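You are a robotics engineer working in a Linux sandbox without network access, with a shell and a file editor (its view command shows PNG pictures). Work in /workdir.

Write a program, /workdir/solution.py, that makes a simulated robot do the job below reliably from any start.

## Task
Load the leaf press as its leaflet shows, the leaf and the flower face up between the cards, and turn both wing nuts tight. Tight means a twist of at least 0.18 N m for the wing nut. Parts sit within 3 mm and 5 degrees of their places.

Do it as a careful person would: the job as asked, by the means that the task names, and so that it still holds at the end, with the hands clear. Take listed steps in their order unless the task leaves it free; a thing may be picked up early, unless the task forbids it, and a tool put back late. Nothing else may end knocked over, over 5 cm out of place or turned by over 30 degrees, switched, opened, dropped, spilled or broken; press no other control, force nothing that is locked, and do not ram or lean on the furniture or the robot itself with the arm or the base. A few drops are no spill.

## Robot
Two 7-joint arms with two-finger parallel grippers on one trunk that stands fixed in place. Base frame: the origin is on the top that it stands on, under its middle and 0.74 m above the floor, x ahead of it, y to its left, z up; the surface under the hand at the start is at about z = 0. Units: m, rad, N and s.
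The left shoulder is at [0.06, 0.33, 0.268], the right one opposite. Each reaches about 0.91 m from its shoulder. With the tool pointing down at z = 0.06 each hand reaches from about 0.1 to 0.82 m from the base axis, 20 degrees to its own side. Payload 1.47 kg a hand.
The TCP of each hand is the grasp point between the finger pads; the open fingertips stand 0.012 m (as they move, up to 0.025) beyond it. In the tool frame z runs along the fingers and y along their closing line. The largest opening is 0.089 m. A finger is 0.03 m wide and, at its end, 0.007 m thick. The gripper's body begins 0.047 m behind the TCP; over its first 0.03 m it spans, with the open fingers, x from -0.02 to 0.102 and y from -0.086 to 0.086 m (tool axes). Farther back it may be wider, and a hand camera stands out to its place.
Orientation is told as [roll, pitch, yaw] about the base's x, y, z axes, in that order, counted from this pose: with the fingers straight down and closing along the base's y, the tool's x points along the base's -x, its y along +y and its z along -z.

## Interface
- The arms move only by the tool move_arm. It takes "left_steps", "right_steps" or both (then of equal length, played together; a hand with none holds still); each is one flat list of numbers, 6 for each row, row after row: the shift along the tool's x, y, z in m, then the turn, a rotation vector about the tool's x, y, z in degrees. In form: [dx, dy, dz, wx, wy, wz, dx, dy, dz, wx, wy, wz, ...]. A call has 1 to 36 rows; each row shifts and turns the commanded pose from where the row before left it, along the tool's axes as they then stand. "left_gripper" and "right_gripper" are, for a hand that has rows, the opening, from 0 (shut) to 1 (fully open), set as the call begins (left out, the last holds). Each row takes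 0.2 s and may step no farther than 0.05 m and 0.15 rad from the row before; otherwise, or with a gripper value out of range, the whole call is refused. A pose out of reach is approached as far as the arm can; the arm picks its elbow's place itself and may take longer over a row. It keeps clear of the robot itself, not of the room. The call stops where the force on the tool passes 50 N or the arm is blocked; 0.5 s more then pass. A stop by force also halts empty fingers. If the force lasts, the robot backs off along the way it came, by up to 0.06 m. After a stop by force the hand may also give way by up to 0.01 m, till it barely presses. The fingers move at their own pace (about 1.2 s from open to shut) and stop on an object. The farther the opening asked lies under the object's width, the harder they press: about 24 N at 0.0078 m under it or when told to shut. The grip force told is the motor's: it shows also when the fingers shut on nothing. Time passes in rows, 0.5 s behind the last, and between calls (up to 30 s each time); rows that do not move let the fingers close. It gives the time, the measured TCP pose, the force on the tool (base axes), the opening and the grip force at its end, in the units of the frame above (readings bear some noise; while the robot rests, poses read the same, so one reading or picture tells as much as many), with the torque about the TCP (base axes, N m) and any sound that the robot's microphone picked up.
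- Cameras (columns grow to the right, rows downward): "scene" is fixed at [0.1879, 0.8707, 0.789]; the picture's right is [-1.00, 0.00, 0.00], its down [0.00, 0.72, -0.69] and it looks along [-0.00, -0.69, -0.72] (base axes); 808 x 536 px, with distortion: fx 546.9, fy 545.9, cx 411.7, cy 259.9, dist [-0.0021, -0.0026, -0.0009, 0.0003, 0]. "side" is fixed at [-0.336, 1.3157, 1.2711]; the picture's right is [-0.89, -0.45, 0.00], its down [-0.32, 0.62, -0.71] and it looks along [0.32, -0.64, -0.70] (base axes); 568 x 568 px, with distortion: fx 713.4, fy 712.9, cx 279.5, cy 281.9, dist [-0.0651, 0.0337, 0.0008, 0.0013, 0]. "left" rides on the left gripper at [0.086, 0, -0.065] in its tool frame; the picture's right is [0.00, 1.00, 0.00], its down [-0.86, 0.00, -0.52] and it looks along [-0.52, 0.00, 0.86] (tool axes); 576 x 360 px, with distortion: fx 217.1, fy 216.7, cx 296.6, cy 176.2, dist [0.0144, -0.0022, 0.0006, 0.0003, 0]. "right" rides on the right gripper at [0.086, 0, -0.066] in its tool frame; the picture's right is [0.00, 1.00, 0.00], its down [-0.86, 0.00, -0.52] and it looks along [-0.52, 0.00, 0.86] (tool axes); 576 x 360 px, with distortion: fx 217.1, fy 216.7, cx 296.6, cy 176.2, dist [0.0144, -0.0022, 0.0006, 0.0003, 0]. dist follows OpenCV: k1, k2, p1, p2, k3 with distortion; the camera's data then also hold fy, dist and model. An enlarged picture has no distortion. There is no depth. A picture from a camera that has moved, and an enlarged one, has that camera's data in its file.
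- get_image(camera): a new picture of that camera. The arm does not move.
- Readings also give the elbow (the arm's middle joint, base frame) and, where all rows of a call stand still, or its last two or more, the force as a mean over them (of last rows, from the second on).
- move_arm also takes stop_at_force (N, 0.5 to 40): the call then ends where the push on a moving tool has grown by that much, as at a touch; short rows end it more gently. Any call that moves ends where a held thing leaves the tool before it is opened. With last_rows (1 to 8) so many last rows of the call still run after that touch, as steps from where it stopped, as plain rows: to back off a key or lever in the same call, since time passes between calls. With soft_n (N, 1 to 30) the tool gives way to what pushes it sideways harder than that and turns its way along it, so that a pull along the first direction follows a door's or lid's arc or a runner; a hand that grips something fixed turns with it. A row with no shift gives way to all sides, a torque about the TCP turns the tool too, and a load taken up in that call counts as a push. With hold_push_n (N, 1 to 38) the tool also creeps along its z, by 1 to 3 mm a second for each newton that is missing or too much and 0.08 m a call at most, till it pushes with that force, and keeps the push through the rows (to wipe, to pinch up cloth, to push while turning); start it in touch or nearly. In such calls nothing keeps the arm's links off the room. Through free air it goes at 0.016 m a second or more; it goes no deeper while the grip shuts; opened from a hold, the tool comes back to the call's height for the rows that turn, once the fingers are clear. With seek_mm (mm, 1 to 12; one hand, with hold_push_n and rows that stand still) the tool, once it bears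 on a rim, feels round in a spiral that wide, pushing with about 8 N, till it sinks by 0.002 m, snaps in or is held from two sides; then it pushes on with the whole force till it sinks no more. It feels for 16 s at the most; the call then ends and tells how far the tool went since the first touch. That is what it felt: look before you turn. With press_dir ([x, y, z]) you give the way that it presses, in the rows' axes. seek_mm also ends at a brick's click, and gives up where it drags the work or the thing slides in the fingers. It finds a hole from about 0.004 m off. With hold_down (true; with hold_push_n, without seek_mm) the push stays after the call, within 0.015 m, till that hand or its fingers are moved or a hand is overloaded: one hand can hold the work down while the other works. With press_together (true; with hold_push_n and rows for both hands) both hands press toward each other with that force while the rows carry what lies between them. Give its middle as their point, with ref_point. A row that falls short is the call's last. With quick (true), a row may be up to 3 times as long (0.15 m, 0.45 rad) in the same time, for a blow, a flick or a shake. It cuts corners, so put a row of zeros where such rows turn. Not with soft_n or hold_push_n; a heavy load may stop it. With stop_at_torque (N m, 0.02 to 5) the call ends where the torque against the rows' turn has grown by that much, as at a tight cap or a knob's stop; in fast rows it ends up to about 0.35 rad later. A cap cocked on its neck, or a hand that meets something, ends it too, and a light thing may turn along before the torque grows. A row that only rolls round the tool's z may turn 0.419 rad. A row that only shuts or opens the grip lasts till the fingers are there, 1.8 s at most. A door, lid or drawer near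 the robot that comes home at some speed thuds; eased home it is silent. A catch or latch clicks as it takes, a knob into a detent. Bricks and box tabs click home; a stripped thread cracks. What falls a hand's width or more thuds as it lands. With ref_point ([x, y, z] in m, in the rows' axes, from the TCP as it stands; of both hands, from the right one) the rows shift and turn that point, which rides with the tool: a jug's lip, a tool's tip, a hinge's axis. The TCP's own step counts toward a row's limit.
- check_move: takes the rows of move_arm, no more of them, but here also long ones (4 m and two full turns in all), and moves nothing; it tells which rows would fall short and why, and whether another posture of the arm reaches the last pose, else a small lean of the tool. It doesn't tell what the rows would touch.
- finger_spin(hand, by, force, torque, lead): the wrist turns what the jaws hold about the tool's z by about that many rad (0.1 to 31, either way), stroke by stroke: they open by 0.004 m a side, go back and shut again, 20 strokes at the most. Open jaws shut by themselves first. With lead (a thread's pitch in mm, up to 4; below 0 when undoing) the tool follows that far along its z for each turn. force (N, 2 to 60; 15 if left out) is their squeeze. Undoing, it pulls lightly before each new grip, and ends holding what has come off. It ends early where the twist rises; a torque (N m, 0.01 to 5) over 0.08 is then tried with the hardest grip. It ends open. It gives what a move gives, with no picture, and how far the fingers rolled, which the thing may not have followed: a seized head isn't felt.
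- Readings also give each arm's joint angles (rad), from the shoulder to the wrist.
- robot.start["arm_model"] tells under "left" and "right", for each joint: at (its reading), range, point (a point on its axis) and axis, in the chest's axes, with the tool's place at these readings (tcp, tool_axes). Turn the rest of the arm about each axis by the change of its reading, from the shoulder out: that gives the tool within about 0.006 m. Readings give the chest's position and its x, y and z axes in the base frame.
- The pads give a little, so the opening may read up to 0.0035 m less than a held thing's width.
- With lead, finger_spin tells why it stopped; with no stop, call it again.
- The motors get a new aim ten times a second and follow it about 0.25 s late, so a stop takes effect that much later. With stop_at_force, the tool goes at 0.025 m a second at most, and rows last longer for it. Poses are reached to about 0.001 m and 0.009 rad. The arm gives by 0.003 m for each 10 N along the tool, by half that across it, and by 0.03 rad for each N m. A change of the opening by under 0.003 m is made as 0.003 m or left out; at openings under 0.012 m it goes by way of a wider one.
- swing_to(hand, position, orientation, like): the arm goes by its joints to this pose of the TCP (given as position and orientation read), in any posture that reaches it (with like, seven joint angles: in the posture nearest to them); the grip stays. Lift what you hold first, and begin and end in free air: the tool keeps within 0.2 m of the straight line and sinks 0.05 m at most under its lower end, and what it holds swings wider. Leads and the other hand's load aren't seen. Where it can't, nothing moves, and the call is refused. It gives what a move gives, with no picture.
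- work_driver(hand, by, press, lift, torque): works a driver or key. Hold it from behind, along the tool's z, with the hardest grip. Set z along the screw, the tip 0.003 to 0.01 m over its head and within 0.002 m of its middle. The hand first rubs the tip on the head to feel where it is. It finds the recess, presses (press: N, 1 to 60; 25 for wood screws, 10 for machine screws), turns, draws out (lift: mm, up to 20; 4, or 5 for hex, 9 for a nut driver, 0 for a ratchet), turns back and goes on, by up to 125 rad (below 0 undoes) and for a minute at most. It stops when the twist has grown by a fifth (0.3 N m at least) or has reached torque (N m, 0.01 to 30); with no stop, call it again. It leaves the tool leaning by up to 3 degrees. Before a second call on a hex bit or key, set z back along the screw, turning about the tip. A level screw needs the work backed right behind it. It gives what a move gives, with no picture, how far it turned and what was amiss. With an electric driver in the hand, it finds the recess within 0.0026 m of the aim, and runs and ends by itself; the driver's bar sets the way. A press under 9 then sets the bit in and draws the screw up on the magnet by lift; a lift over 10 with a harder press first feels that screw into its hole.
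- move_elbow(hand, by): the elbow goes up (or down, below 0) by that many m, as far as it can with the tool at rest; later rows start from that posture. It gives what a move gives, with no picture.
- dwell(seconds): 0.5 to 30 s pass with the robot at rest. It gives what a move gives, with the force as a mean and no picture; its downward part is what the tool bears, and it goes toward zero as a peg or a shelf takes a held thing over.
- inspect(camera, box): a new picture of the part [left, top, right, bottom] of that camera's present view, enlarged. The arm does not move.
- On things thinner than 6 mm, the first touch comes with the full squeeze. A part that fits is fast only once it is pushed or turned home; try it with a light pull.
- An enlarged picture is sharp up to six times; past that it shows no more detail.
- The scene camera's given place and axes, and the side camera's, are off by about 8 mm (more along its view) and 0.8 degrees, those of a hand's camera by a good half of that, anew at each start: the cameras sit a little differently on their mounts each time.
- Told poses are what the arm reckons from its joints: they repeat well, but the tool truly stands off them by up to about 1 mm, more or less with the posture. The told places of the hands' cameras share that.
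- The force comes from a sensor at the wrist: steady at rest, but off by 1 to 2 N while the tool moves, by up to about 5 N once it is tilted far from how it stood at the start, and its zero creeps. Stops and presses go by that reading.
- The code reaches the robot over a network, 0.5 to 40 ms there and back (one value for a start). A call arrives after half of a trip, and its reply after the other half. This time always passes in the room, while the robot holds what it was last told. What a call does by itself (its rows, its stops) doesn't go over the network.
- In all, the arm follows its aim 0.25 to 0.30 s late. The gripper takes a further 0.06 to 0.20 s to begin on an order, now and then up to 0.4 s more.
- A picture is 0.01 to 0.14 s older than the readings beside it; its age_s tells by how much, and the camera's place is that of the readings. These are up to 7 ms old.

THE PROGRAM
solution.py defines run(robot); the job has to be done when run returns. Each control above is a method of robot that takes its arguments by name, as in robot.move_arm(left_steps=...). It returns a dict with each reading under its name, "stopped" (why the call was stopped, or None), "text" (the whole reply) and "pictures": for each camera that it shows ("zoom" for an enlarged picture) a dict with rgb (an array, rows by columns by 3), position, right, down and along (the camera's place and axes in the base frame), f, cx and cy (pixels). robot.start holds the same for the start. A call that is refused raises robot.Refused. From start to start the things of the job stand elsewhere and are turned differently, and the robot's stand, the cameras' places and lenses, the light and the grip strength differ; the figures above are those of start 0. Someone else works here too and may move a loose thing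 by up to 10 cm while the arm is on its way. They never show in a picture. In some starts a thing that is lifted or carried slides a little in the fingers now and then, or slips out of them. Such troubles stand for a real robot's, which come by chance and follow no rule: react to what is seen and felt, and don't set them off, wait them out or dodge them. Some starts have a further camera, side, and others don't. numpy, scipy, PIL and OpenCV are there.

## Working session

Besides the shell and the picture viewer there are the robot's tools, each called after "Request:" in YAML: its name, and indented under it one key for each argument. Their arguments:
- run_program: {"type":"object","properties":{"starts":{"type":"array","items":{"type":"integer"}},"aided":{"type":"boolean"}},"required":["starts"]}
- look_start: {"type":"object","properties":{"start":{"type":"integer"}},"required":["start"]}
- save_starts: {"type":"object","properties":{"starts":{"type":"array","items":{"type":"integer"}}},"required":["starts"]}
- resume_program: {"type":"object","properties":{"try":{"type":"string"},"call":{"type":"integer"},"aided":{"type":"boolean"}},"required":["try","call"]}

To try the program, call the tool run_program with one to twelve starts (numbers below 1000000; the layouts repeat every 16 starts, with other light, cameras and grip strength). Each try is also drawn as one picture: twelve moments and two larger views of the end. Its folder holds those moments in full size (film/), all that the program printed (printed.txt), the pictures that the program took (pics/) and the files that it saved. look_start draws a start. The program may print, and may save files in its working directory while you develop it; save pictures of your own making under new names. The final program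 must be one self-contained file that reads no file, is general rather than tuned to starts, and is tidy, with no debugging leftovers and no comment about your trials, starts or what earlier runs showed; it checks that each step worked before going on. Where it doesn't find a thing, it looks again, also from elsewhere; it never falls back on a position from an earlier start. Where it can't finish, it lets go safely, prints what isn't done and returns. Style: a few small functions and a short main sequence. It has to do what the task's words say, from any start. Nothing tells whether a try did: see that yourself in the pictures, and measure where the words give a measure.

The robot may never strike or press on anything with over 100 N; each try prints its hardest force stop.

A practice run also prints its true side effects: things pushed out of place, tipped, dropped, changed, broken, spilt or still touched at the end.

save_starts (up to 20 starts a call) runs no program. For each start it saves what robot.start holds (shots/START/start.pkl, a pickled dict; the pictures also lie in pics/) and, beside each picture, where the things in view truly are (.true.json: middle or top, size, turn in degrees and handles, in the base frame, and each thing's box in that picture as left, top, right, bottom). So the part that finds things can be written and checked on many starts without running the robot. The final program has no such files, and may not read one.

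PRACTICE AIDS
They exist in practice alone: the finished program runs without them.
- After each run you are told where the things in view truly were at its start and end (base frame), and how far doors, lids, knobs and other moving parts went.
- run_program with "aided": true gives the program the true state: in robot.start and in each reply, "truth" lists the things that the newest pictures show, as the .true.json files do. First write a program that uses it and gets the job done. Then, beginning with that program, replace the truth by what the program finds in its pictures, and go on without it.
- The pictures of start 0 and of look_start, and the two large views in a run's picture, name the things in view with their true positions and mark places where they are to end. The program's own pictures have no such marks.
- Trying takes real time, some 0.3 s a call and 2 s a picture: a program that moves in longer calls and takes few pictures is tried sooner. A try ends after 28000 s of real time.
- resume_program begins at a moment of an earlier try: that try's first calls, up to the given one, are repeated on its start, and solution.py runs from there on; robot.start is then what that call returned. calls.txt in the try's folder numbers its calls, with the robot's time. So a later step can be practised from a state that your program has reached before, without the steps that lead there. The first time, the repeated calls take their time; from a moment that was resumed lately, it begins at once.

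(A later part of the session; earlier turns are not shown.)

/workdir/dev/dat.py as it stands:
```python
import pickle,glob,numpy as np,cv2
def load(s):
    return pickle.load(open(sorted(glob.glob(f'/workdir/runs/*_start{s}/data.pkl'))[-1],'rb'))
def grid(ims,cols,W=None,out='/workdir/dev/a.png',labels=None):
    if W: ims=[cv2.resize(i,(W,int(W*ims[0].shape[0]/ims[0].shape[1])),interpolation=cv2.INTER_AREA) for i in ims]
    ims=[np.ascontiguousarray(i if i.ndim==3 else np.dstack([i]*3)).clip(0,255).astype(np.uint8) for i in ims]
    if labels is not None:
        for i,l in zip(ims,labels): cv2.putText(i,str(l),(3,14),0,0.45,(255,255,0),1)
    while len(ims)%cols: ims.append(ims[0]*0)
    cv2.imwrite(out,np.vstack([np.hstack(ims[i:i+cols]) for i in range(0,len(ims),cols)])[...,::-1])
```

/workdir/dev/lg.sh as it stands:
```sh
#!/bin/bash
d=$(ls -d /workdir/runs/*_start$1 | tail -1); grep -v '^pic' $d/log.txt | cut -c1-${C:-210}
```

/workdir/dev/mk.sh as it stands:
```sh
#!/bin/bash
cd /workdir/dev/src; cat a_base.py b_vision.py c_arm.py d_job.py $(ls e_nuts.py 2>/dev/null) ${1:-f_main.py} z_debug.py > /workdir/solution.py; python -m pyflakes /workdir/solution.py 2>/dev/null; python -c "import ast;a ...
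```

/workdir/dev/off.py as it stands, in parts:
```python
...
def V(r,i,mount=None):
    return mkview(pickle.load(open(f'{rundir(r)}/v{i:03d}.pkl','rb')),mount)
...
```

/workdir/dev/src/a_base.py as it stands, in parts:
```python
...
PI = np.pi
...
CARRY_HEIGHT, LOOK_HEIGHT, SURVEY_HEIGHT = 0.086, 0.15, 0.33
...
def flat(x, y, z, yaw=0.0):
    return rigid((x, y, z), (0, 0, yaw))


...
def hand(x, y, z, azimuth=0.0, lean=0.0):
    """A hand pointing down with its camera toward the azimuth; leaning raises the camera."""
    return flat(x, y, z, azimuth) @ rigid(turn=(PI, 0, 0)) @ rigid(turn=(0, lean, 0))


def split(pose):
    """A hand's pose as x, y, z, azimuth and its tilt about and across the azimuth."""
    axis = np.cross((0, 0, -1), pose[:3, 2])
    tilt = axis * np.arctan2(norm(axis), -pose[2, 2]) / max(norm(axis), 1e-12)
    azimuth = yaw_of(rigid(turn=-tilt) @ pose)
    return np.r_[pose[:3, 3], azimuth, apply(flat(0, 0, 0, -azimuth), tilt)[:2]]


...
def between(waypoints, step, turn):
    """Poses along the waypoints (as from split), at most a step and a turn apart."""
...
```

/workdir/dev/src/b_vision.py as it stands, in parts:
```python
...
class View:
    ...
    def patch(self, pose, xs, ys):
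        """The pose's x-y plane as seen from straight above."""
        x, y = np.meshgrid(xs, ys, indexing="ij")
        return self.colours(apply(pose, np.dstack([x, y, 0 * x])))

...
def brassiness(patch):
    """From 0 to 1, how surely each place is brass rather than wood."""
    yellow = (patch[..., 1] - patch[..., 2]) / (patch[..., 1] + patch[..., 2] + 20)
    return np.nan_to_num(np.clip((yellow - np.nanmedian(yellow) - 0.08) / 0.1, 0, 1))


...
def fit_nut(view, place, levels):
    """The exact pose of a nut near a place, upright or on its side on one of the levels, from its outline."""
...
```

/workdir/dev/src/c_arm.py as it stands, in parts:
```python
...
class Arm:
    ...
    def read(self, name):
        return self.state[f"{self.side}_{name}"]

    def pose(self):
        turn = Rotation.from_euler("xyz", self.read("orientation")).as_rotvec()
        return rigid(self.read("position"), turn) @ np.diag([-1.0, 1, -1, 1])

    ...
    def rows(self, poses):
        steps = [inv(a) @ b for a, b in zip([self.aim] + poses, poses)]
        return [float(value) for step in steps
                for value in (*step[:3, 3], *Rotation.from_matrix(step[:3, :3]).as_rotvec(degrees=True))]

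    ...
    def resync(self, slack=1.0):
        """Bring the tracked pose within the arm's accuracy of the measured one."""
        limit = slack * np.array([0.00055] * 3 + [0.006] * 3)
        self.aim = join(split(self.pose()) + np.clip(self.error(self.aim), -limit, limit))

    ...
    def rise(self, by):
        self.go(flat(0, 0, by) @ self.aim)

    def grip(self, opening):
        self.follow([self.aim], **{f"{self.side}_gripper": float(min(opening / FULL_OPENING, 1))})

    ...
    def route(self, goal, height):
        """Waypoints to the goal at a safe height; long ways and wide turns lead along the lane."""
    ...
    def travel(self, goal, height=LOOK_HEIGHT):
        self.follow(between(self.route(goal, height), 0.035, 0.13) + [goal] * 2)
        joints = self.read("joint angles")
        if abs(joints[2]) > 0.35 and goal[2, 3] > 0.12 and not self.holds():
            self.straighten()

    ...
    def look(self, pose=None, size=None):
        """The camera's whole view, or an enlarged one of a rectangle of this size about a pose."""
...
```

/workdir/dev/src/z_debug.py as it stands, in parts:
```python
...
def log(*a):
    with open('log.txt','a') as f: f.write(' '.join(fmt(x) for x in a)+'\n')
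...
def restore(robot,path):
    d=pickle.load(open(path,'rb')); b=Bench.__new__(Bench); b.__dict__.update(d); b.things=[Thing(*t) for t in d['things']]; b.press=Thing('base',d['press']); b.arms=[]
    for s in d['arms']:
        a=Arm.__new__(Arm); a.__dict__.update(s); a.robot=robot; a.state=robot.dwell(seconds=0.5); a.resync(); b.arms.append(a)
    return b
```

Request:
resume_program:
  try: "020_start1"
  call: 277
  aided: true

```text
start 1: the program ran to its end; ended at 983 s after 257 calls; force stops 0; side effects: none; picture: runs/021_start1/film.png
truly, at the start (base frame, m): press base middle [0.194, -0.086, 0.027], turned -88.0 degrees; corrugated card middle [0.287, 0.158, 0.016], turned 0.0 degrees; leaf blotter middle [0.245, -0.374, 0.016], turned -13.0 degrees; corrugated card middle [0.287, 0.244, 0.016], turned 0.0 degrees; flower blotter middle [0.287, 0.072, 0.016], turned 0.0 degrees; corrugated card middle [0.264, -0.29, 0.016], turned -13.0 degrees; top board middle [0.278, 0.391, 0.015], turned -146.0 degrees; wing nut middle [0.333, -0.049, 0.007], turned 55.0 degrees; wing nut middle [0.327, -0.2, 0.007], turned -145.0 degrees; leaf press leaflet middle [0.558, -0.059, 0.133], turned -92.0 degrees; long slatted rest middle [0.287, 0.201, 0.007], turned -90.0 degrees; short slatted rest middle [0.255, -0.332, 0.007], turned -103.0 degrees; root brew flagon middle [0.327, -0.525, 0.068], turned -90.0 degrees; airlock bell middle [0.202, -0.475, 0.016], turned -90.0 degrees; yellow bung middle [0.212, -0.545, 0.014], turned -90.0 degrees
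truly, at the end (base frame, m): press base middle [0.194, -0.086, 0.027], turned -89.0 degrees; corrugated card middle [0.195, -0.086, 0.032], turned -89.0 degrees; leaf blotter middle [0.195, -0.086, 0.021], turned -89.0 degrees; corrugated card middle [0.195, -0.086, 0.025], turned -89.0 degrees; flower blotter middle [0.194, -0.086, 0.028], turned -89.0 degrees; corrugated card middle [0.194, -0.086, 0.018], turned 91.0 degrees; top board middle [0.195, -0.086, 0.04], turned 91.0 degrees; wing nut middle [0.196, -0.172, 0.055], turned 12.0 degrees; wing nut middle [0.327, -0.2, 0.007], turned -145.0 degrees; short slatted rest middle [0.255, -0.332, 0.007], turned -103.0 degrees; red airlock middle [0.367, -0.702, 0.051], turned -90.0 degrees; airlock bell middle [0.202, -0.475, 0.016], turned -90.0 degrees; airlock block middle [0.367, -0.74, 0.017], turned -90.0 degrees; root brew flagon middle [0.327, -0.525, 0.068], turned -90.0 degrees; yellow airlock cap middle [0.367, -0.61, 0.006], turned -90.0 degrees; yellow bung middle [0.212, -0.545, 0.014], turned -90.0 degrees
nut 1: the left arm stopped short: stopped in row 4 (left hand): the torque grew by the amount asked; the commanded pose is now the measured one
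nut 1: that is no wing nut
nut 1: that is no wing nut
nut 1: the left arm stopped short: stopped in row 25 (left hand): the arm was blocked (arm near the other arm); the commanded pose is now the measured one
Not done: nut 1 and all after it.
```

```bash
cd /workdir; C=230 dev/lg.sh 1 | head -90
```

```text
choose look at a nut left 0.0007879 [ 0.2834 -0.0016  0.09   -0.7854 -0.      0.    ]
nut [0.586 0.01 0.74 0.588 0.124 0.835] [ 0.3252 -0.0439  0.007 ] 54.77 [ 0.8169 -0.5768  0.    ]
choose stand a nut up left 0.02261 [ 0.3436 -0.0568  0.026  -0.6148 -0.     -0.    ]
nut [0.584 0.014 0.763 0.605 0.137 0.863] [ 0.3255 -0.0441  0.007 ] 54.38 [ 0.8129 -0.5823  0.    ]
took 0.0326 19.6 0 [0.1 0.4 0.4]
 * 509.9 left [ 0.1947 -0.0803  0.077  -1.5708  0.0017 -1.094 ] [-0.3 0.8 0.7] elb 0.5569 stopped in row 20 (left hand): the force on the tool changed by as much as was asked; the commanded pose now lies on the row's lin []
choose look at a nut left 0.001667 [ 0.1952 -0.0184  0.112  -1.5708 -0.      0.    ]
nut [0.053 0.693 0.761] [ 0.1943 -0.084   0.045 ] 179 [0. 0. 1.]
choose set a nut on left 0.02165 [ 0.1943 -0.084   0.0808 -0.0168 -0.      0.    ]
nut [0.016 0.881 0.868] [ 0.1943 -0.0857  0.045 ] 179.1 [0. 0. 1.]
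took 0.0032 18 0 [0.1 0.4 0.3]
held [-0.0409  0.0567 35.8   ]
stud 0.9887 0.2 0.1
 * 549.3 left [ 0.1968 -0.1723  0.0869  0.3906  0.004   0.    ] [-0.1 0.4 0.4] elb 0.522 stopped in row 9 (left hand): the force on the tool changed by as much as was asked; the commanded pose now lies on the row's line []
sunk 0.0029 [ 0.5694  0.0745  6.9     2.1064 -4.     -0.    ] [-0.1 0.4 0.4]
stroke 0 [ 0.1974 -0.1733  0.0863 -2.7506  0.002   0.002 ] [1.2 0.8 5.5] [-0.08 0.07 0.02] 0.0032 [0.447 0.571 0.946 1.984 -0.6 0.892 -1.037]
stroke 1 [ 0.1961 -0.1723  0.0862 -2.7466  0.005  -0.    ] [-0.2 0.9 5.7] [-0.07 0.03 0.02] 0.0032 [0.478 0.539 0.904 1.997 -0.559 0.867 -1.058]
stroke 2 [ 0.1959 -0.1727  0.0856 -2.7486  0.005  -0.002 ] [-1.8 1.9 6] [0 0.01 0.02] 0.0032 [0.508 0.522 0.869 2 -0.527 0.855 -1.08]
stroke 3 [ 0.1961 -0.1725  0.0851 -2.7476 -0.002   0.003 ] [-0.5 3.5 7] [0 0.01 0.02] 0.0032 [0.538 0.513 0.838 1.995 -0.508 0.857 -1.089]
stroke 4 [ 0.1953 -0.1728  0.0844 -2.7556  0.004  -0.    ] [-1.9 2.8 6.6] [-0.03 0.05 0.01] 0.0032 [0.546 0.504 0.826 2.002 -0.497 0.843 -1.105]
stroke 5 [ 0.1983 -0.1732  0.0832 -2.7526  0.002   0.    ] [0.1 0.8 5.3] [-0.1 -0.02 0.01] 0.0032 [0.553 0.506 0.812 1.997 -0.494 0.841 -1.11]
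stroke 6 [ 0.1982 -0.1725  0.0827 -2.7486  0.002   0.003 ] [1.9 1.9 6.3] [-0.08 0 0.02] 0.0032 [0.565 0.499 0.798 2 -0.485 0.838 -1.112]
stroke 7 [ 0.1948 -0.1733  0.0822 -2.7506 -0.002   0.    ] [-1.4 2.3 7] [-0.1 0.09 0.02] 0.0032 [0.574 0.503 0.796 1.997 -0.48 0.84 -1.112]
stroke 8 [ 0.1956 -0.1734  0.0815 -2.7506  0.002   0.002 ] [-2 0.9 4.9] [-0.04 -0.04 0.02] 0.0032 [0.578 0.501 0.791 1.998 -0.482 0.836 -1.11]
stroke 9 [ 0.1959 -0.1726  0.0811 -2.7506  0.003  -0.    ] [-2 2 5.9] [-0.05 -0.05 0.02] 0.0032 [0.574 0.497 0.791 2.004 -0.478 0.827 -1.115]
stroke 10 [ 0.1975 -0.1721  0.0806 -2.7496  0.003   0.005 ] [0.5 2.8 6.4] [-0.05 -0.04 0.01] 0.0032 [0.581 0.497 0.782 2.004 -0.48 0.827 -1.114]
stroke 11 [ 0.1971 -0.1726  0.0803 -2.7436  0.004   0.004 ] [-0.2 1.7 4.9] [-0.07 -0.06 0.06] 0.0032 [0.583 0.496 0.78 2.005 -0.476 0.826 -1.11]
 * 715 left [ 0.1965 -0.1724  0.0801  0.2116  0.     -0.002 ] [-0.6 0.3 0.6] elb 0.5219 stopped in row 4 (left hand): the torque grew by the amount asked; the commanded pose is now the measured one []
survey [[nut 329 -201 0 0] [nut 240 -649 0 0] [base 173 -93 15 -90]] [ 0.5    -0.6651]
choose look at a nut right 0.004574 [ 0.2804 -0.2493  0.09    0.7854 -0.     -0.    ]
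nut [0.546 0.013 0.795 0.586 0.112 0.962] [ 0.3319 -0.2072  0.007 ] -144.5 [-0.5809  0.814   0.    ]
choose stand a nut up right 0.02771 [ 0.3189 -0.1889  0.026   2.1906 -0.     -0.    ]
nut [0.461 0.817 0.812 0.607 1.106 1.114] [ 0.3332 -0.199   0.    ] 82.17 [0. 0. 1.]
survey [[nut 327 -203 0 0] [nut 260 -650 0 0] [base 195 -89 15 -90]] [ 0.5    -0.6651]
choose look at a nut left 0.004967 [ 0.2789 -0.1551  0.09   -0.7854 -0.      0.    ]
nut [0.441 0.018 0.75 0.479 0.132 0.844] [ 0.3327 -0.207   0.007 ] -145.3 [-0.5686  0.8226  0.    ]
choose stand a nut up right 0.0334 [ 0.3199 -0.1885  0.026   2.1756 -0.      0.    ]
nut [0.459 0.835 0.806 0.599 1.071 1.103] [ 0.3332 -0.1988  0.    ] 83.18 [0. 0. 1.]
survey [[nut 195 -170 45 0] [nut 329 -204 0 0] [base 195 -89 15 -90]] [ 0.5    -0.6651]
choose look at a nut left 0.003259 [ 0.1953 -0.1018  0.112  -1.5708 -0.      0.    ]
nut [0.264 0.877 0.936] [ 0.1966 -0.1712  0.045 ] -168.5 [0. 0. 1.]
choose set a nut on left 0.1027 [ 0.1966 -0.1712  0.0808  0.2012 -0.      0.    ]
 * 983.3 left [ 0.1747 -0.186   0.1495  0.1976  0.      0.003 ] [-0.4 0.2 0.2] elb 0.4741 stopped in row 25 (left hand): the arm was blocked (arm near the other arm); the commanded pose is now the measured one [left hand out of re
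```

```bash
cd /workdir; python dev/off.py 021_start1 4 0-15
```

```text
(no output)
```

View /workdir/dev/a.png

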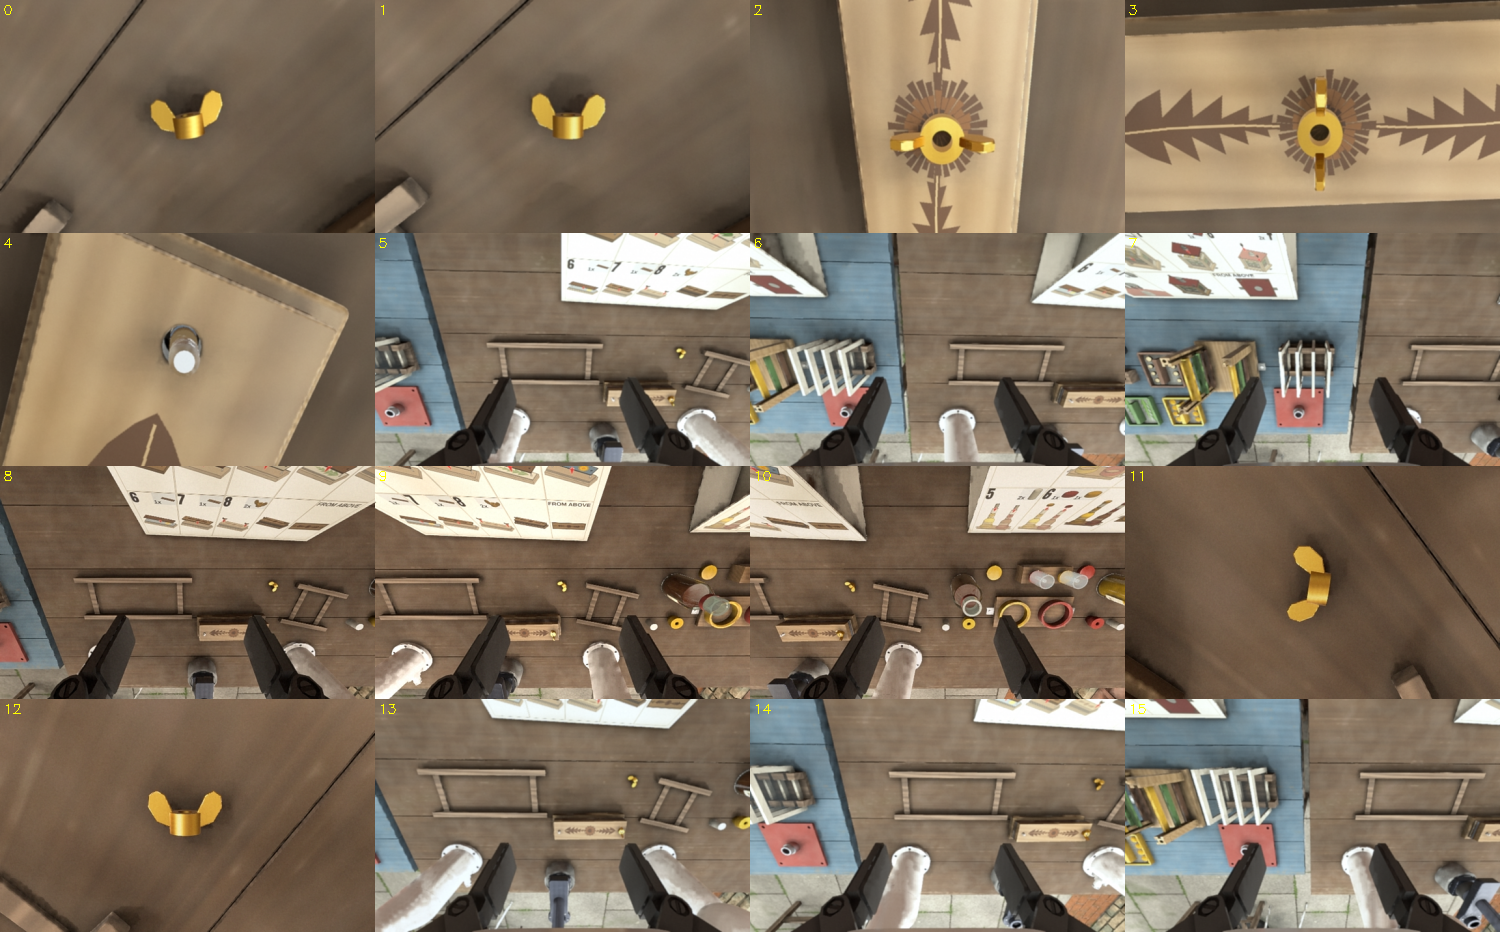

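```bash
cd /workdir; cat > dev/t15.py <<'EOF'
from off import *
ims=[]
for i,place in ((1,(0.3252,-0.0439,0.007)),(11,(0.329,-0.201,0.007)),(12,(0.3319-0.004,-0.2072+0.0057,0.007))):
    v=V('021_start1',i); place=np.array(place)
    cell=0.0003; axis=np.arange(-0.04,0.04,cell)
    p=v.patch(flat(*place),axis,axis); b=brassiness(p)
    ims+=[np.nan_to_num(p),b*255]
    try: print(fit_nut(v,place,(0,0.014))[:3,3])
    except Mishap as e: print(e)
grid(ims,6)
EOF
cd dev; python t15.py; tail -3 ../runs/021_start1/log.txt | cut -c1-900
```

```text
nut [0.577 0.014 0.763 0.617 0.135 0.859] [ 0.3254 -0.0441  0.007 ] 54.88 [ 0.8179 -0.5753  0.    ]
[ 0.3254 -0.0441  0.007 ]
nut [0.546 0.012 0.802 0.587 0.114 0.91] [ 0.3319 -0.2073  0.007 ] -144.9 [-0.5743  0.8186  0.    ]
[ 0.3319 -0.2073  0.007 ]
nut [0.45 0.843 0.799 0.596 1.088 1.098] [ 0.3331 -0.1994  0.    ] 84.95 [0. 0. 1.]
that is no wing nut
nut [0.264 0.877 0.936] [ 0.1966 -0.1712  0.045 ] -168.5 [0. 0. 1.]
choose set a nut on left 0.1027 [ 0.1966 -0.1712  0.0808  0.2012 -0.      0.    ]
 * 983.3 left [ 0.1747 -0.186   0.1495  0.1976  0.      0.003 ] [-0.4 0.2 0.2] elb 0.4741 stopped in row 25 (left hand): the arm was blocked (arm near the other arm); the commanded pose is now the measured one [left hand out of reach, approached as far as the arm can: row 25 (row 25: the arm would meet the other arm; short by 0.021 m and 0.0 rad) stops so far: 1]
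```

View /workdir/dev/a.png

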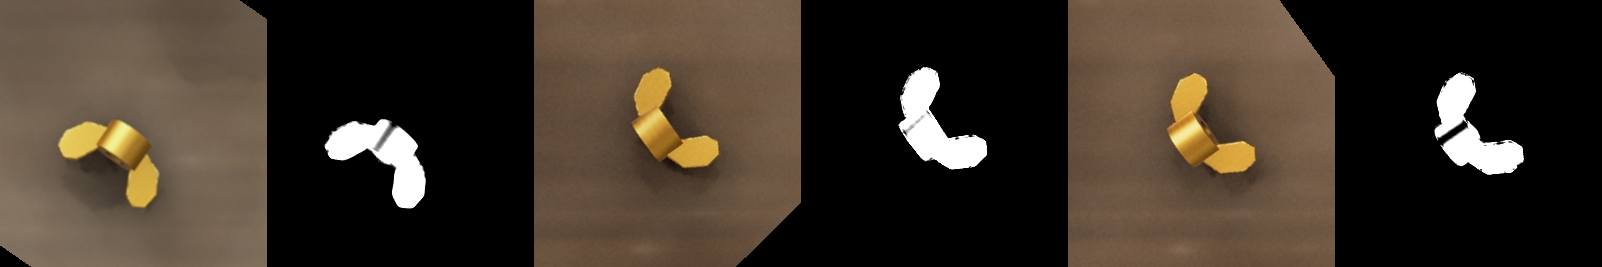

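```bash
cd /workdir; grep -n -B3 -A3 " 715\.\| 714\." runs/021_start1/calls.txt | head -20; cat > dev/src/m_t.py <<'EOF'


def run(robot):
    bench = restore(robot, '/workdir/runs/020_start1/cp_6_0.pkl')
    arm = bench.arms[0]; arm.aim = arm.pose()
    x, y, z, az = split(arm.pose())[:4]
    def show(tag):
        r = arm.state
        nut = [(t['centre'], t['yaw']) for t in r.get('truth', []) if t['name'] in ('wing nut', 'press base')]
        log(tag, split(arm.pose()), arm.read('contact_force'), arm.read('moment'), arm.read('grip_width'), (r['stopped'] or '')[:60], nut, [l for l in r['text'].split('\n') if 'sound' in l or 'crack' in l])
    show('start')
    def mv(poses, **o):
        arm.state = robot.move_arm(left_steps=arm.rows(poses), **o); arm.aim = poses[-1]; arm.resync()
    mv([arm.aim] * 8, hold_push_n=15); show('push')
    for k in range(1, 16):
        z = arm.aim[2, 3]
        mv([hand(x, y, z, az - 0.06 * k)] * 4, hold_push_n=15); show(k)
        if abs(arm.read('moment')[2]) > 0.8: break
    arm.rise(0.003); show('rise')
    arm.grip(0.044); arm.rise(0.04); arm.look(); 
EOF
dev/mk.sh m_t.py
```

```text
407-407 711.0 s move_arm
408-408 712.2 s move_arm
409-409 713.7 s move_arm
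410:410 715.0 s move_arm
411:411 715.9 s move_arm
412-412 717.3 s move_arm
413-413 722.9 s move_arm
414-414 724.8 s move_arm
```

Request:
resume_program:
  try: "021_start1"
  call: 410
  aided: true

```text
start 1: the program ran to its end; ended at 744 s after 22 calls; force stops 0; side effects: none; picture: runs/022_start1/film.png
truly, at the start (base frame, m): press base middle [0.194, -0.086, 0.027], turned -88.0 degrees; corrugated card middle [0.287, 0.158, 0.016], turned 0.0 degrees; leaf blotter middle [0.245, -0.374, 0.016], turned -13.0 degrees; corrugated card middle [0.287, 0.244, 0.016], turned 0.0 degrees; flower blotter middle [0.287, 0.072, 0.016], turned 0.0 degrees; corrugated card middle [0.264, -0.29, 0.016], turned -13.0 degrees; top board middle [0.278, 0.391, 0.015], turned -146.0 degrees; wing nut middle [0.333, -0.049, 0.007], turned 55.0 degrees; wing nut middle [0.327, -0.2, 0.007], turned -145.0 degrees; leaf press leaflet middle [0.558, -0.059, 0.133], turned -92.0 degrees; long slatted rest middle [0.287, 0.201, 0.007], turned -90.0 degrees; short slatted rest middle [0.255, -0.332, 0.007], turned -103.0 degrees; root brew flagon middle [0.327, -0.525, 0.068], turned -90.0 degrees; airlock bell middle [0.202, -0.475, 0.016], turned -90.0 degrees; yellow bung middle [0.212, -0.545, 0.014], turned -90.0 degrees
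truly, at the end (base frame, m): press base middle [0.21, -0.086, 0.027], turned -99.0 degrees; corrugated card middle [0.21, -0.085, 0.032], turned -99.0 degrees; leaf blotter middle [0.21, -0.085, 0.021], turned -99.0 degrees; corrugated card middle [0.21, -0.086, 0.025], turned -99.0 degrees; flower blotter middle [0.209, -0.086, 0.028], turned -99.0 degrees; corrugated card middle [0.209, -0.086, 0.018], turned 81.0 degrees; top board middle [0.21, -0.086, 0.04], turned 81.0 degrees; wing nut middle [0.196, -0.171, 0.055], turned -39.0 degrees; wing nut middle [0.327, -0.2, 0.007], turned -145.0 degrees; short slatted rest middle [0.255, -0.332, 0.007], turned -103.0 degrees; red airlock middle [0.367, -0.702, 0.051], turned -90.0 degrees; airlock bell middle [0.202, -0.475, 0.016], turned -90.0 degrees; airlock block middle [0.367, -0.74, 0.017], turned -90.0 degrees; root brew flagon middle [0.327, -0.525, 0.068], turned -90.0 degrees; yellow airlock cap middle [0.367, -0.61, 0.006], turned -90.0 degrees; leaf press leaflet middle [0.558, -0.059, 0.133], turned -92.0 degrees
```

```bash
cd /workdir; C=260 dev/lg.sh 1 | head -40
```

```text
start [ 0.1966 -0.1721  0.0801  0.2116  0.     -0.001 ] [-1 0.8 0.3] [-0.05 -0.07 -0.06] 0.0032  [[[0.195 -0.086 0.027] -89] [[0.197 -0.172 0.055] 12] [[0.327 -0.2 0.007] -145]] []
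push [ 0.1971 -0.1738  0.0801  0.2116 -0.004  -0.003 ] [-3 7 14.6] [0.07 0 -0.02] 0.0032  [[[0.195 -0.088 0.027] -89] [[0.197 -0.174 0.055] 12] [[0.327 -0.2 0.007] -145]] []
1 [ 0.197  -0.1739  0.08    0.1566 -0.007  -0.007 ] [-2 4.7 16.3] [0.02 0.01 0.11] 0.0032  [[[0.195 -0.088 0.027] -89] [[0.197 -0.174 0.055] 9] [[0.327 -0.2 0.007] -145]] []
2 [ 0.1972 -0.1739  0.0799  0.0956 -0.009  -0.003 ] [-2 2.6 15.4] [-0.01 -0.04 0.14] 0.0032  [[[0.195 -0.088 0.027] -89] [[0.197 -0.174 0.055] 6] [[0.327 -0.2 0.007] -145]] []
3 [ 0.1972 -0.1738  0.0797  0.0336 -0.014  -0.003 ] [-2.3 -0.2 14.3] [-0.04 -0.06 0.18] 0.0035  [[[0.195 -0.088 0.027] -89] [[0.197 -0.174 0.055] 2] [[0.327 -0.2 0.007] -145]] []
4 [ 0.1973 -0.1738  0.0797 -0.0246 -0.011  -0.003 ] [-0.5 -1.1 14.9] [-0.12 0.01 0.18] 0.0035  [[[0.195 -0.088 0.027] -89] [[0.197 -0.174 0.055] -1] [[0.327 -0.2 0.007] -145]] []
5 [ 0.1972 -0.1739  0.0797 -0.0796 -0.003  -0.004 ] [-0.8 -2.6 15.6] [-0.11 0 0.19] 0.0035  [[[0.195 -0.088 0.027] -89] [[0.197 -0.174 0.055] -4] [[0.327 -0.2 0.007] -145]] []
6 [ 0.1975 -0.1722  0.0798 -0.1466 -0.007  -0.004 ] [-1.5 -3.1 15.5] [-0.14 -0.03 0.18] 0.0035  [[[0.197 -0.086 0.027] -90] [[0.197 -0.172 0.055] -8] [[0.327 -0.2 0.007] -145]] []
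7 [ 0.1975 -0.1722  0.0798 -0.2036 -0.004  -0.003 ] [0 -3 15.5] [-0.13 -0.01 0.24] 0.0035  [[[0.197 -0.086 0.027] -90] [[0.197 -0.172 0.055] -11] [[0.327 -0.2 0.007] -145]] []
8 [ 0.1974 -0.1722  0.0798 -0.2616 -0.     -0.003 ] [0.3 -3 15.5] [-0.14 -0.03 0.24] 0.0035  [[[0.197 -0.086 0.027] -90] [[0.197 -0.172 0.055] -14] [[0.327 -0.2 0.007] -145]] []
9 [ 0.1974 -0.172   0.0798 -0.3226 -0.003  -0.004 ] [-0.2 -3.1 15.6] [-0.14 0.03 0.25] 0.0035  [[[0.197 -0.086 0.027] -90] [[0.197 -0.172 0.055] -18] [[0.327 -0.2 0.007] -145]] []
10 [ 0.1973 -0.1717  0.0798 -0.3836 -0.     -0.003 ] [-0.3 -1.2 16.2] [-0.13 -0.05 0.28] 0.0035  [[[0.197 -0.086 0.027] -90] [[0.197 -0.172 0.055] -21] [[0.327 -0.2 0.007] -145]] []
11 [ 0.1972 -0.1718  0.0797 -0.4416  0.002  -0.004 ] [0.2 -1.1 16.2] [-0.09 -0.02 0.31] 0.0035  [[[0.197 -0.086 0.027] -90] [[0.197 -0.172 0.055] -24] [[0.327 -0.2 0.007] -145]] []
12 [ 0.1973 -0.1715  0.0797 -0.5006  0.002  -0.003 ] [0 -2.1 14.4] [-0.16 0 0.31] 0.0035  [[[0.198 -0.085 0.027] -91] [[0.197 -0.171 0.055] -28] [[0.327 -0.2 0.007] -145]] []
13 [ 0.1978 -0.1707  0.0795 -0.5616  0.003  -0.003 ] [1.2 -1.1 15] [-0.07 -0.04 0.28] 0.0035  [[[0.203 -0.085 0.027] -94] [[0.198 -0.17 0.055] -31] [[0.327 -0.2 0.007] -145]] []
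14 [ 0.1977 -0.1712  0.0795 -0.6236  0.006  -0.004 ] [1.7 0.4 15.3] [-0.07 -0.07 0.31] 0.0035  [[[0.206 -0.085 0.027] -96] [[0.198 -0.171 0.055] -35] [[0.327 -0.2 0.007] -145]] []
15 [ 0.1974 -0.172   0.0797 -0.6846  0.007  -0.005 ] [2.4 0.5 15.2] [-0.08 -0.08 0.33] 0.0035  [[[0.21 -0.087 0.027] -98] [[0.197 -0.172 0.055] -38] [[0.327 -0.2 0.007] -145]] []
rise [ 0.1963 -0.1708  0.0796 -0.6876  0.007  -0.003 ] [1.1 -1.1 10.6] [-0.19 -0.12 0.19] 0.0035  [[[0.21 -0.086 0.027] -99] [[0.196 -0.171 0.055] -39] [[0.327 -0.2 0.007] -145]] []
```

```bash
cd /workdir; tail -32 runs/021_start1/calls.txt | awk '{printf "%s:%s:%s  ", $1,$2,$4}'; echo; ls runs/021_start1/film
```

```text
503:918.3:inspect  504:921.9:move_arm  505:923.4:swing_to  506:924.2:move_arm  507:924.2:inspect  508:931.6:move_arm  509:937.6:move_arm  510:939.8:swing_to  511:940.6:move_arm  512:940.6:inspect  513:944.6:move_arm  514:946.0:swing_to  515:946.7:move_arm  516:946.8:inspect  517:950.5:move_arm  518:952.1:swing_to  519:952.9:move_arm  520:952.9:inspect  521:968.1:move_arm  522:968.1:check_move  523:975.9:move_arm  524:977.4:move_arm  525:977.5:inspect  526:977.6:check_move  527:977.6:check_move  528:977.7:check_move  529:977.7:check_move  530:977.7:check_move  531:977.7:check_move  532:977.8:check_move  533:977.8:check_move  534:983.3:move_arm  
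00_0s.png
01_48s.png
02_78s.png
03_126s.png
04_164s.png
05_241s.png
06_302s.png
07_426s.png
08_525s.png
09_723s.png
10_863s.png
11_983s.png
```

View /workdir/runs/021_start1/film.png

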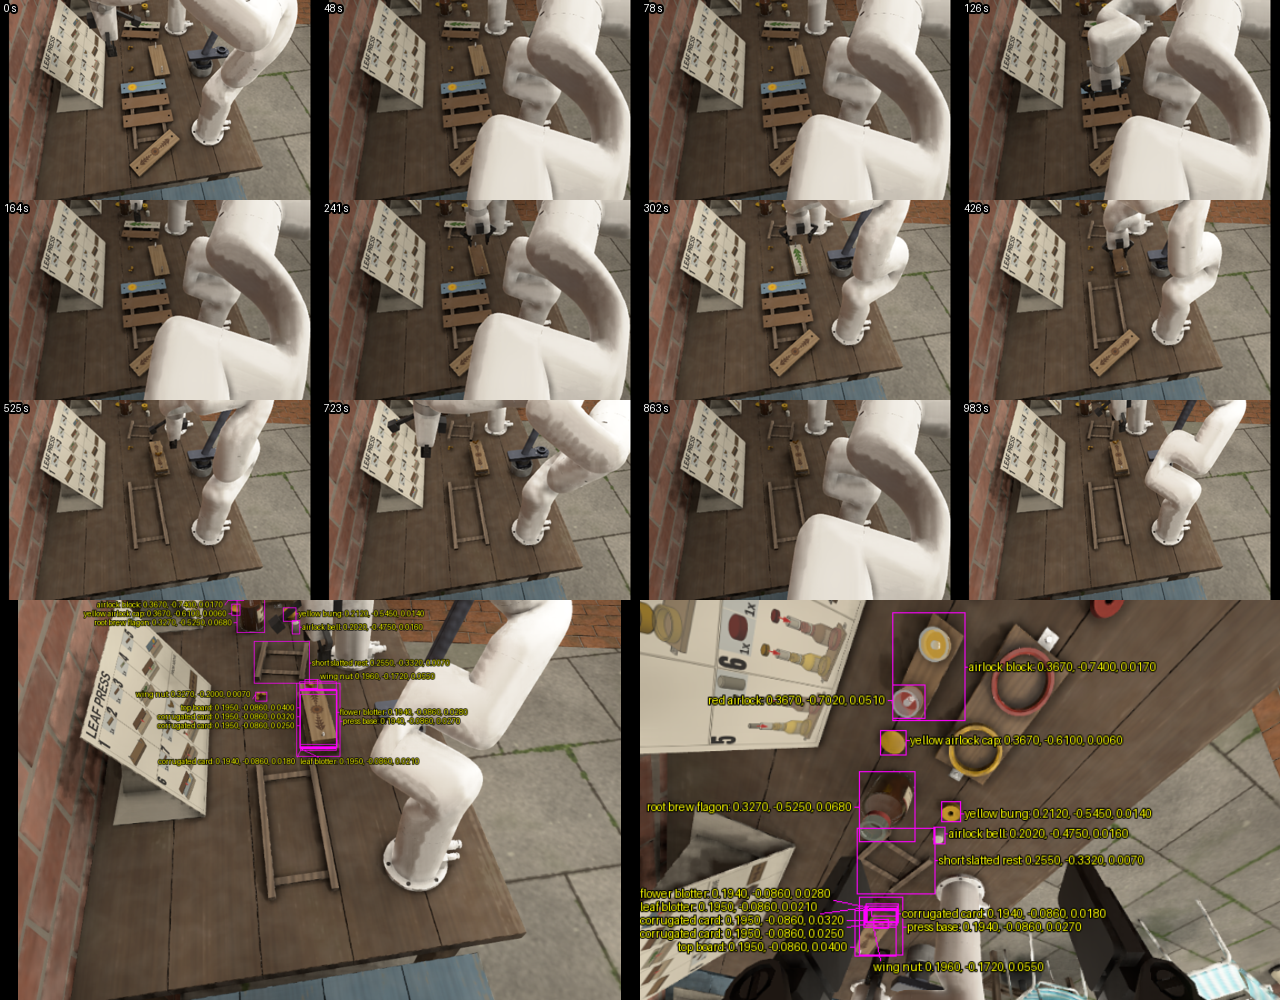

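```bash
cd /workdir; cat > dev/src/m_t.py <<'EOF'


def run(robot):
    bench = restore(robot, '/workdir/runs/020_start1/cp_6_0.pkl')
    for a in bench.arms: a.aim = a.pose(); log(a.side, split(a.aim), a.read('joint angles'), a.read('elbow'))
    arm = bench.arms[0]
    def chk(goal, step, turn):
        poses = between(arm.route(goal, LOOK_HEIGHT), step, turn)[-36:]
        t = robot.check_move(left_steps=arm.rows(poses))['text']
        log(split(goal), len(poses), t[:330].replace('\n', ' '))
    for g in (hand(0.130, -0.185, 0.112, 0.2), hand(0.130, -0.185, 0.15, 0.2), hand(0.10, -0.25, 0.15, 0.2), hand(0.06, -0.33, 0.15, 0.2), hand(0.17, -0.186, 0.15, 0.2)):
        chk(g, 0.15, 0.6); chk(g, 0.035, 0.13)
    # blocked distances round the other column
    for ang, az in ((0.9, 0.2), (0.9, 0.2 + PI / 2), (0.9, 0.2 - PI / 2), (0.4, 0.2), (1.3, 0.2)):
        P = lambda r: hand(0.06 + r * np.cos(ang), -0.33 + r * np.sin(ang), 0.09, az)
        arm.travel(P(0.28), 0.15)
        t = robot.check_move(left_steps=arm.rows([P(r) for r in np.arange(0.27, 0.12, -0.01)]))['text']
        log(ang, az, t[:400].replace('\n', ' '), arm.read('joint angles'))
EOF
dev/mk.sh m_t.py
```

```text
(no output)
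```

Request:
resume_program:
  try: "021_start1"
  call: 533
  aided: true

```text
start 1: the program ran to its end; ended at 1008 s after 22 calls; force stops 0; side effects: none; picture: runs/023_start1/film.png
truly, at the start (base frame, m): press base middle [0.194, -0.086, 0.027], turned -88.0 degrees; corrugated card middle [0.287, 0.158, 0.016], turned 0.0 degrees; leaf blotter middle [0.245, -0.374, 0.016], turned -13.0 degrees; corrugated card middle [0.287, 0.244, 0.016], turned 0.0 degrees; flower blotter middle [0.287, 0.072, 0.016], turned 0.0 degrees; corrugated card middle [0.264, -0.29, 0.016], turned -13.0 degrees; top board middle [0.278, 0.391, 0.015], turned -146.0 degrees; wing nut middle [0.333, -0.049, 0.007], turned 55.0 degrees; wing nut middle [0.327, -0.2, 0.007], turned -145.0 degrees; leaf press leaflet middle [0.558, -0.059, 0.133], turned -92.0 degrees; long slatted rest middle [0.287, 0.201, 0.007], turned -90.0 degrees; short slatted rest middle [0.255, -0.332, 0.007], turned -103.0 degrees; root brew flagon middle [0.327, -0.525, 0.068], turned -90.0 degrees; airlock bell middle [0.202, -0.475, 0.016], turned -90.0 degrees; yellow bung middle [0.212, -0.545, 0.014], turned -90.0 degrees
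truly, at the end (base frame, m): press base middle [0.194, -0.086, 0.027], turned -89.0 degrees; corrugated card middle [0.195, -0.086, 0.032], turned -89.0 degrees; leaf blotter middle [0.195, -0.086, 0.021], turned -89.0 degrees; corrugated card middle [0.195, -0.086, 0.025], turned -89.0 degrees; flower blotter middle [0.194, -0.086, 0.028], turned -89.0 degrees; corrugated card middle [0.194, -0.086, 0.018], turned 91.0 degrees; top board middle [0.195, -0.086, 0.04], turned 91.0 degrees; wing nut middle [0.196, -0.172, 0.055], turned 12.0 degrees; wing nut middle [0.327, -0.2, 0.007], turned -145.0 degrees; red airlock middle [0.367, -0.702, 0.051], turned -90.0 degrees; short slatted rest middle [0.255, -0.332, 0.007], turned -103.0 degrees; long slatted rest middle [0.287, 0.201, 0.007], turned -90.0 degrees; airlock block middle [0.367, -0.74, 0.017], turned -90.0 degrees; root brew flagon middle [0.327, -0.525, 0.068], turned -90.0 degrees; yellow airlock cap middle [0.367, -0.61, 0.006], turned -90.0 degrees; yellow bung middle [0.212, -0.545, 0.014], turned -90.0 degrees
```

```bash
cd /workdir; C=480 dev/lg.sh 1 | head -40
```

```text
left [ 0.1954 -0.1021  0.112  -1.5656 -0.005   0.    ] [-0.572 -0.492 1.775 2.232 0.634 0.908 -0.763] [-0.0359 0.2071 0.521]
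right [ 0.2842 -0.7194  0.3499 -0.9986 -0.002   0.007 ] [-1.077 -0.093 0.028 1.792 0 1.447 -0.051] [0.0732 -0.351 0.5652]
[ 0.13  -0.185  0.112  0.2   -0.    -0.   ] 9 left hand would fall short: row 8 (row 8: the arm would meet the other arm; short by 0.024 m and 0.0 rad; another posture of the arm reaches the last pose)
[ 0.13  -0.185  0.112  0.2   -0.    -0.   ] 27 left hand would fall short: row 25 (row 25: the arm would meet the other arm; short by 0.023 m and 0.0 rad; another posture of the arm reaches the last pose)
[ 0.13  -0.185  0.15   0.2   -0.    -0.   ] 8 left hand would fall short: row 8 (row 8: the arm would meet the other arm; short by 0.024 m and 0.0 rad; no clear posture reaches the last pose from here; it does with the tool turned by [-0.052, 0.262, 0.0] rad about the base axes)
[ 0.13  -0.185  0.15   0.2   -0.    -0.   ] 25 left hand would fall short: row 25 (row 25: the arm would meet the other arm; short by 0.023 m and 0.0 rad; no clear posture reaches the last pose from here; it does with the tool turned by [-0.052, 0.262, 0.0] rad about the base axes)
[ 0.1  -0.25  0.15  0.2  -0.   -0.  ] 8 left hand would fall short: row 7, 8 (row 7: the arm would meet the other arm; short by 0.052 m and 0.0 rad; no clear posture reaches the last pose from here)
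[ 0.1  -0.25  0.15  0.2  -0.   -0.  ] 26 left hand would fall short: row 22, 23, 24, 25, 26 (row 22: the arm would meet the other arm; short by 0.021 m and 0.0 rad; no clear posture reaches the last pose from here)
[ 0.06 -0.33  0.15  0.2  -0.   -0.  ] 8 left hand would fall short: row 7, 8 (row 7: the arm would meet the other arm; short by 0.078 m and 0.0 rad; no clear posture reaches the last pose from here)
[ 0.06 -0.33  0.15  0.2  -0.   -0.  ] 27 left hand would fall short: row 21, 22, 23, 24, 25, 26, 27 (row 21: the arm would meet the other arm; short by 0.011 m and 0.0 rad; no clear posture reaches the last pose from here)
[ 0.17  -0.186  0.15   0.2   -0.    -0.   ] 7 every row is in reach
[ 0.17  -0.186  0.15   0.2   -0.    -0.   ] 24 every row is in reach
0.9 0.2 left hand would fall short: row 11, 12, 13, 14, 15, 16 (row 11: the arm would meet the other arm; short by 0.009 m and 0.0 rad; no clear posture reaches the last pose from here; it does with the tool turned by [-0.506, -0.105, 0.0] rad about the base axes) [-0.698 -0.819 1.756 2.135 0.953 1.07 0.744]
0.9 1.771 left hand would fall short: row 12, 13, 14, 15, 16 (row 12: the arm would meet the other arm; short by 0.005 m and 0.0 rad; no clear posture reaches the last pose from here; it does with the tool turned by [-0.262, -0.052, 0.0] rad about the base axes) [-0.696 -0.827 1.751 2.135 0.962 1.075 2.307]
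0.9 -1.371 left hand would fall short: row 12, 13, 14, 15, 16 (row 12: the arm would meet the other arm; short by 0.006 m and 0.0 rad; no clear posture reaches the last pose from here; it does with the tool turned by [-0.262, -0.052, 0.0] rad about the base axes) [-1.059 -0.347 2.232 2.192 0.389 0.77 -0.461]
0.4 0.2 left hand would fall short: row 10, 11, 12, 13, 14, 15, 16 (row 10: the arm would meet the other arm; short by 0.01 m and 0.0 rad; no clear posture reaches the last pose from here; it does with the tool turned by [-0.436, 0.297, 0.0] rad about the base axes) [-1.302 -0.88 2.171 1.553 0.778 1.131 0.892]
1.3 0.2 left hand would fall short: row 14, 15, 16 (row 14: the arm would meet the other arm; short by 0.01 m and 0.0 rad; no clear posture reaches the last pose from here; it does with the tool turned by [-0.506, -0.105, 0.0] rad about the base axes) [-0.192 -0.515 1.574 2.449 0.721 0.833 1.045]
```

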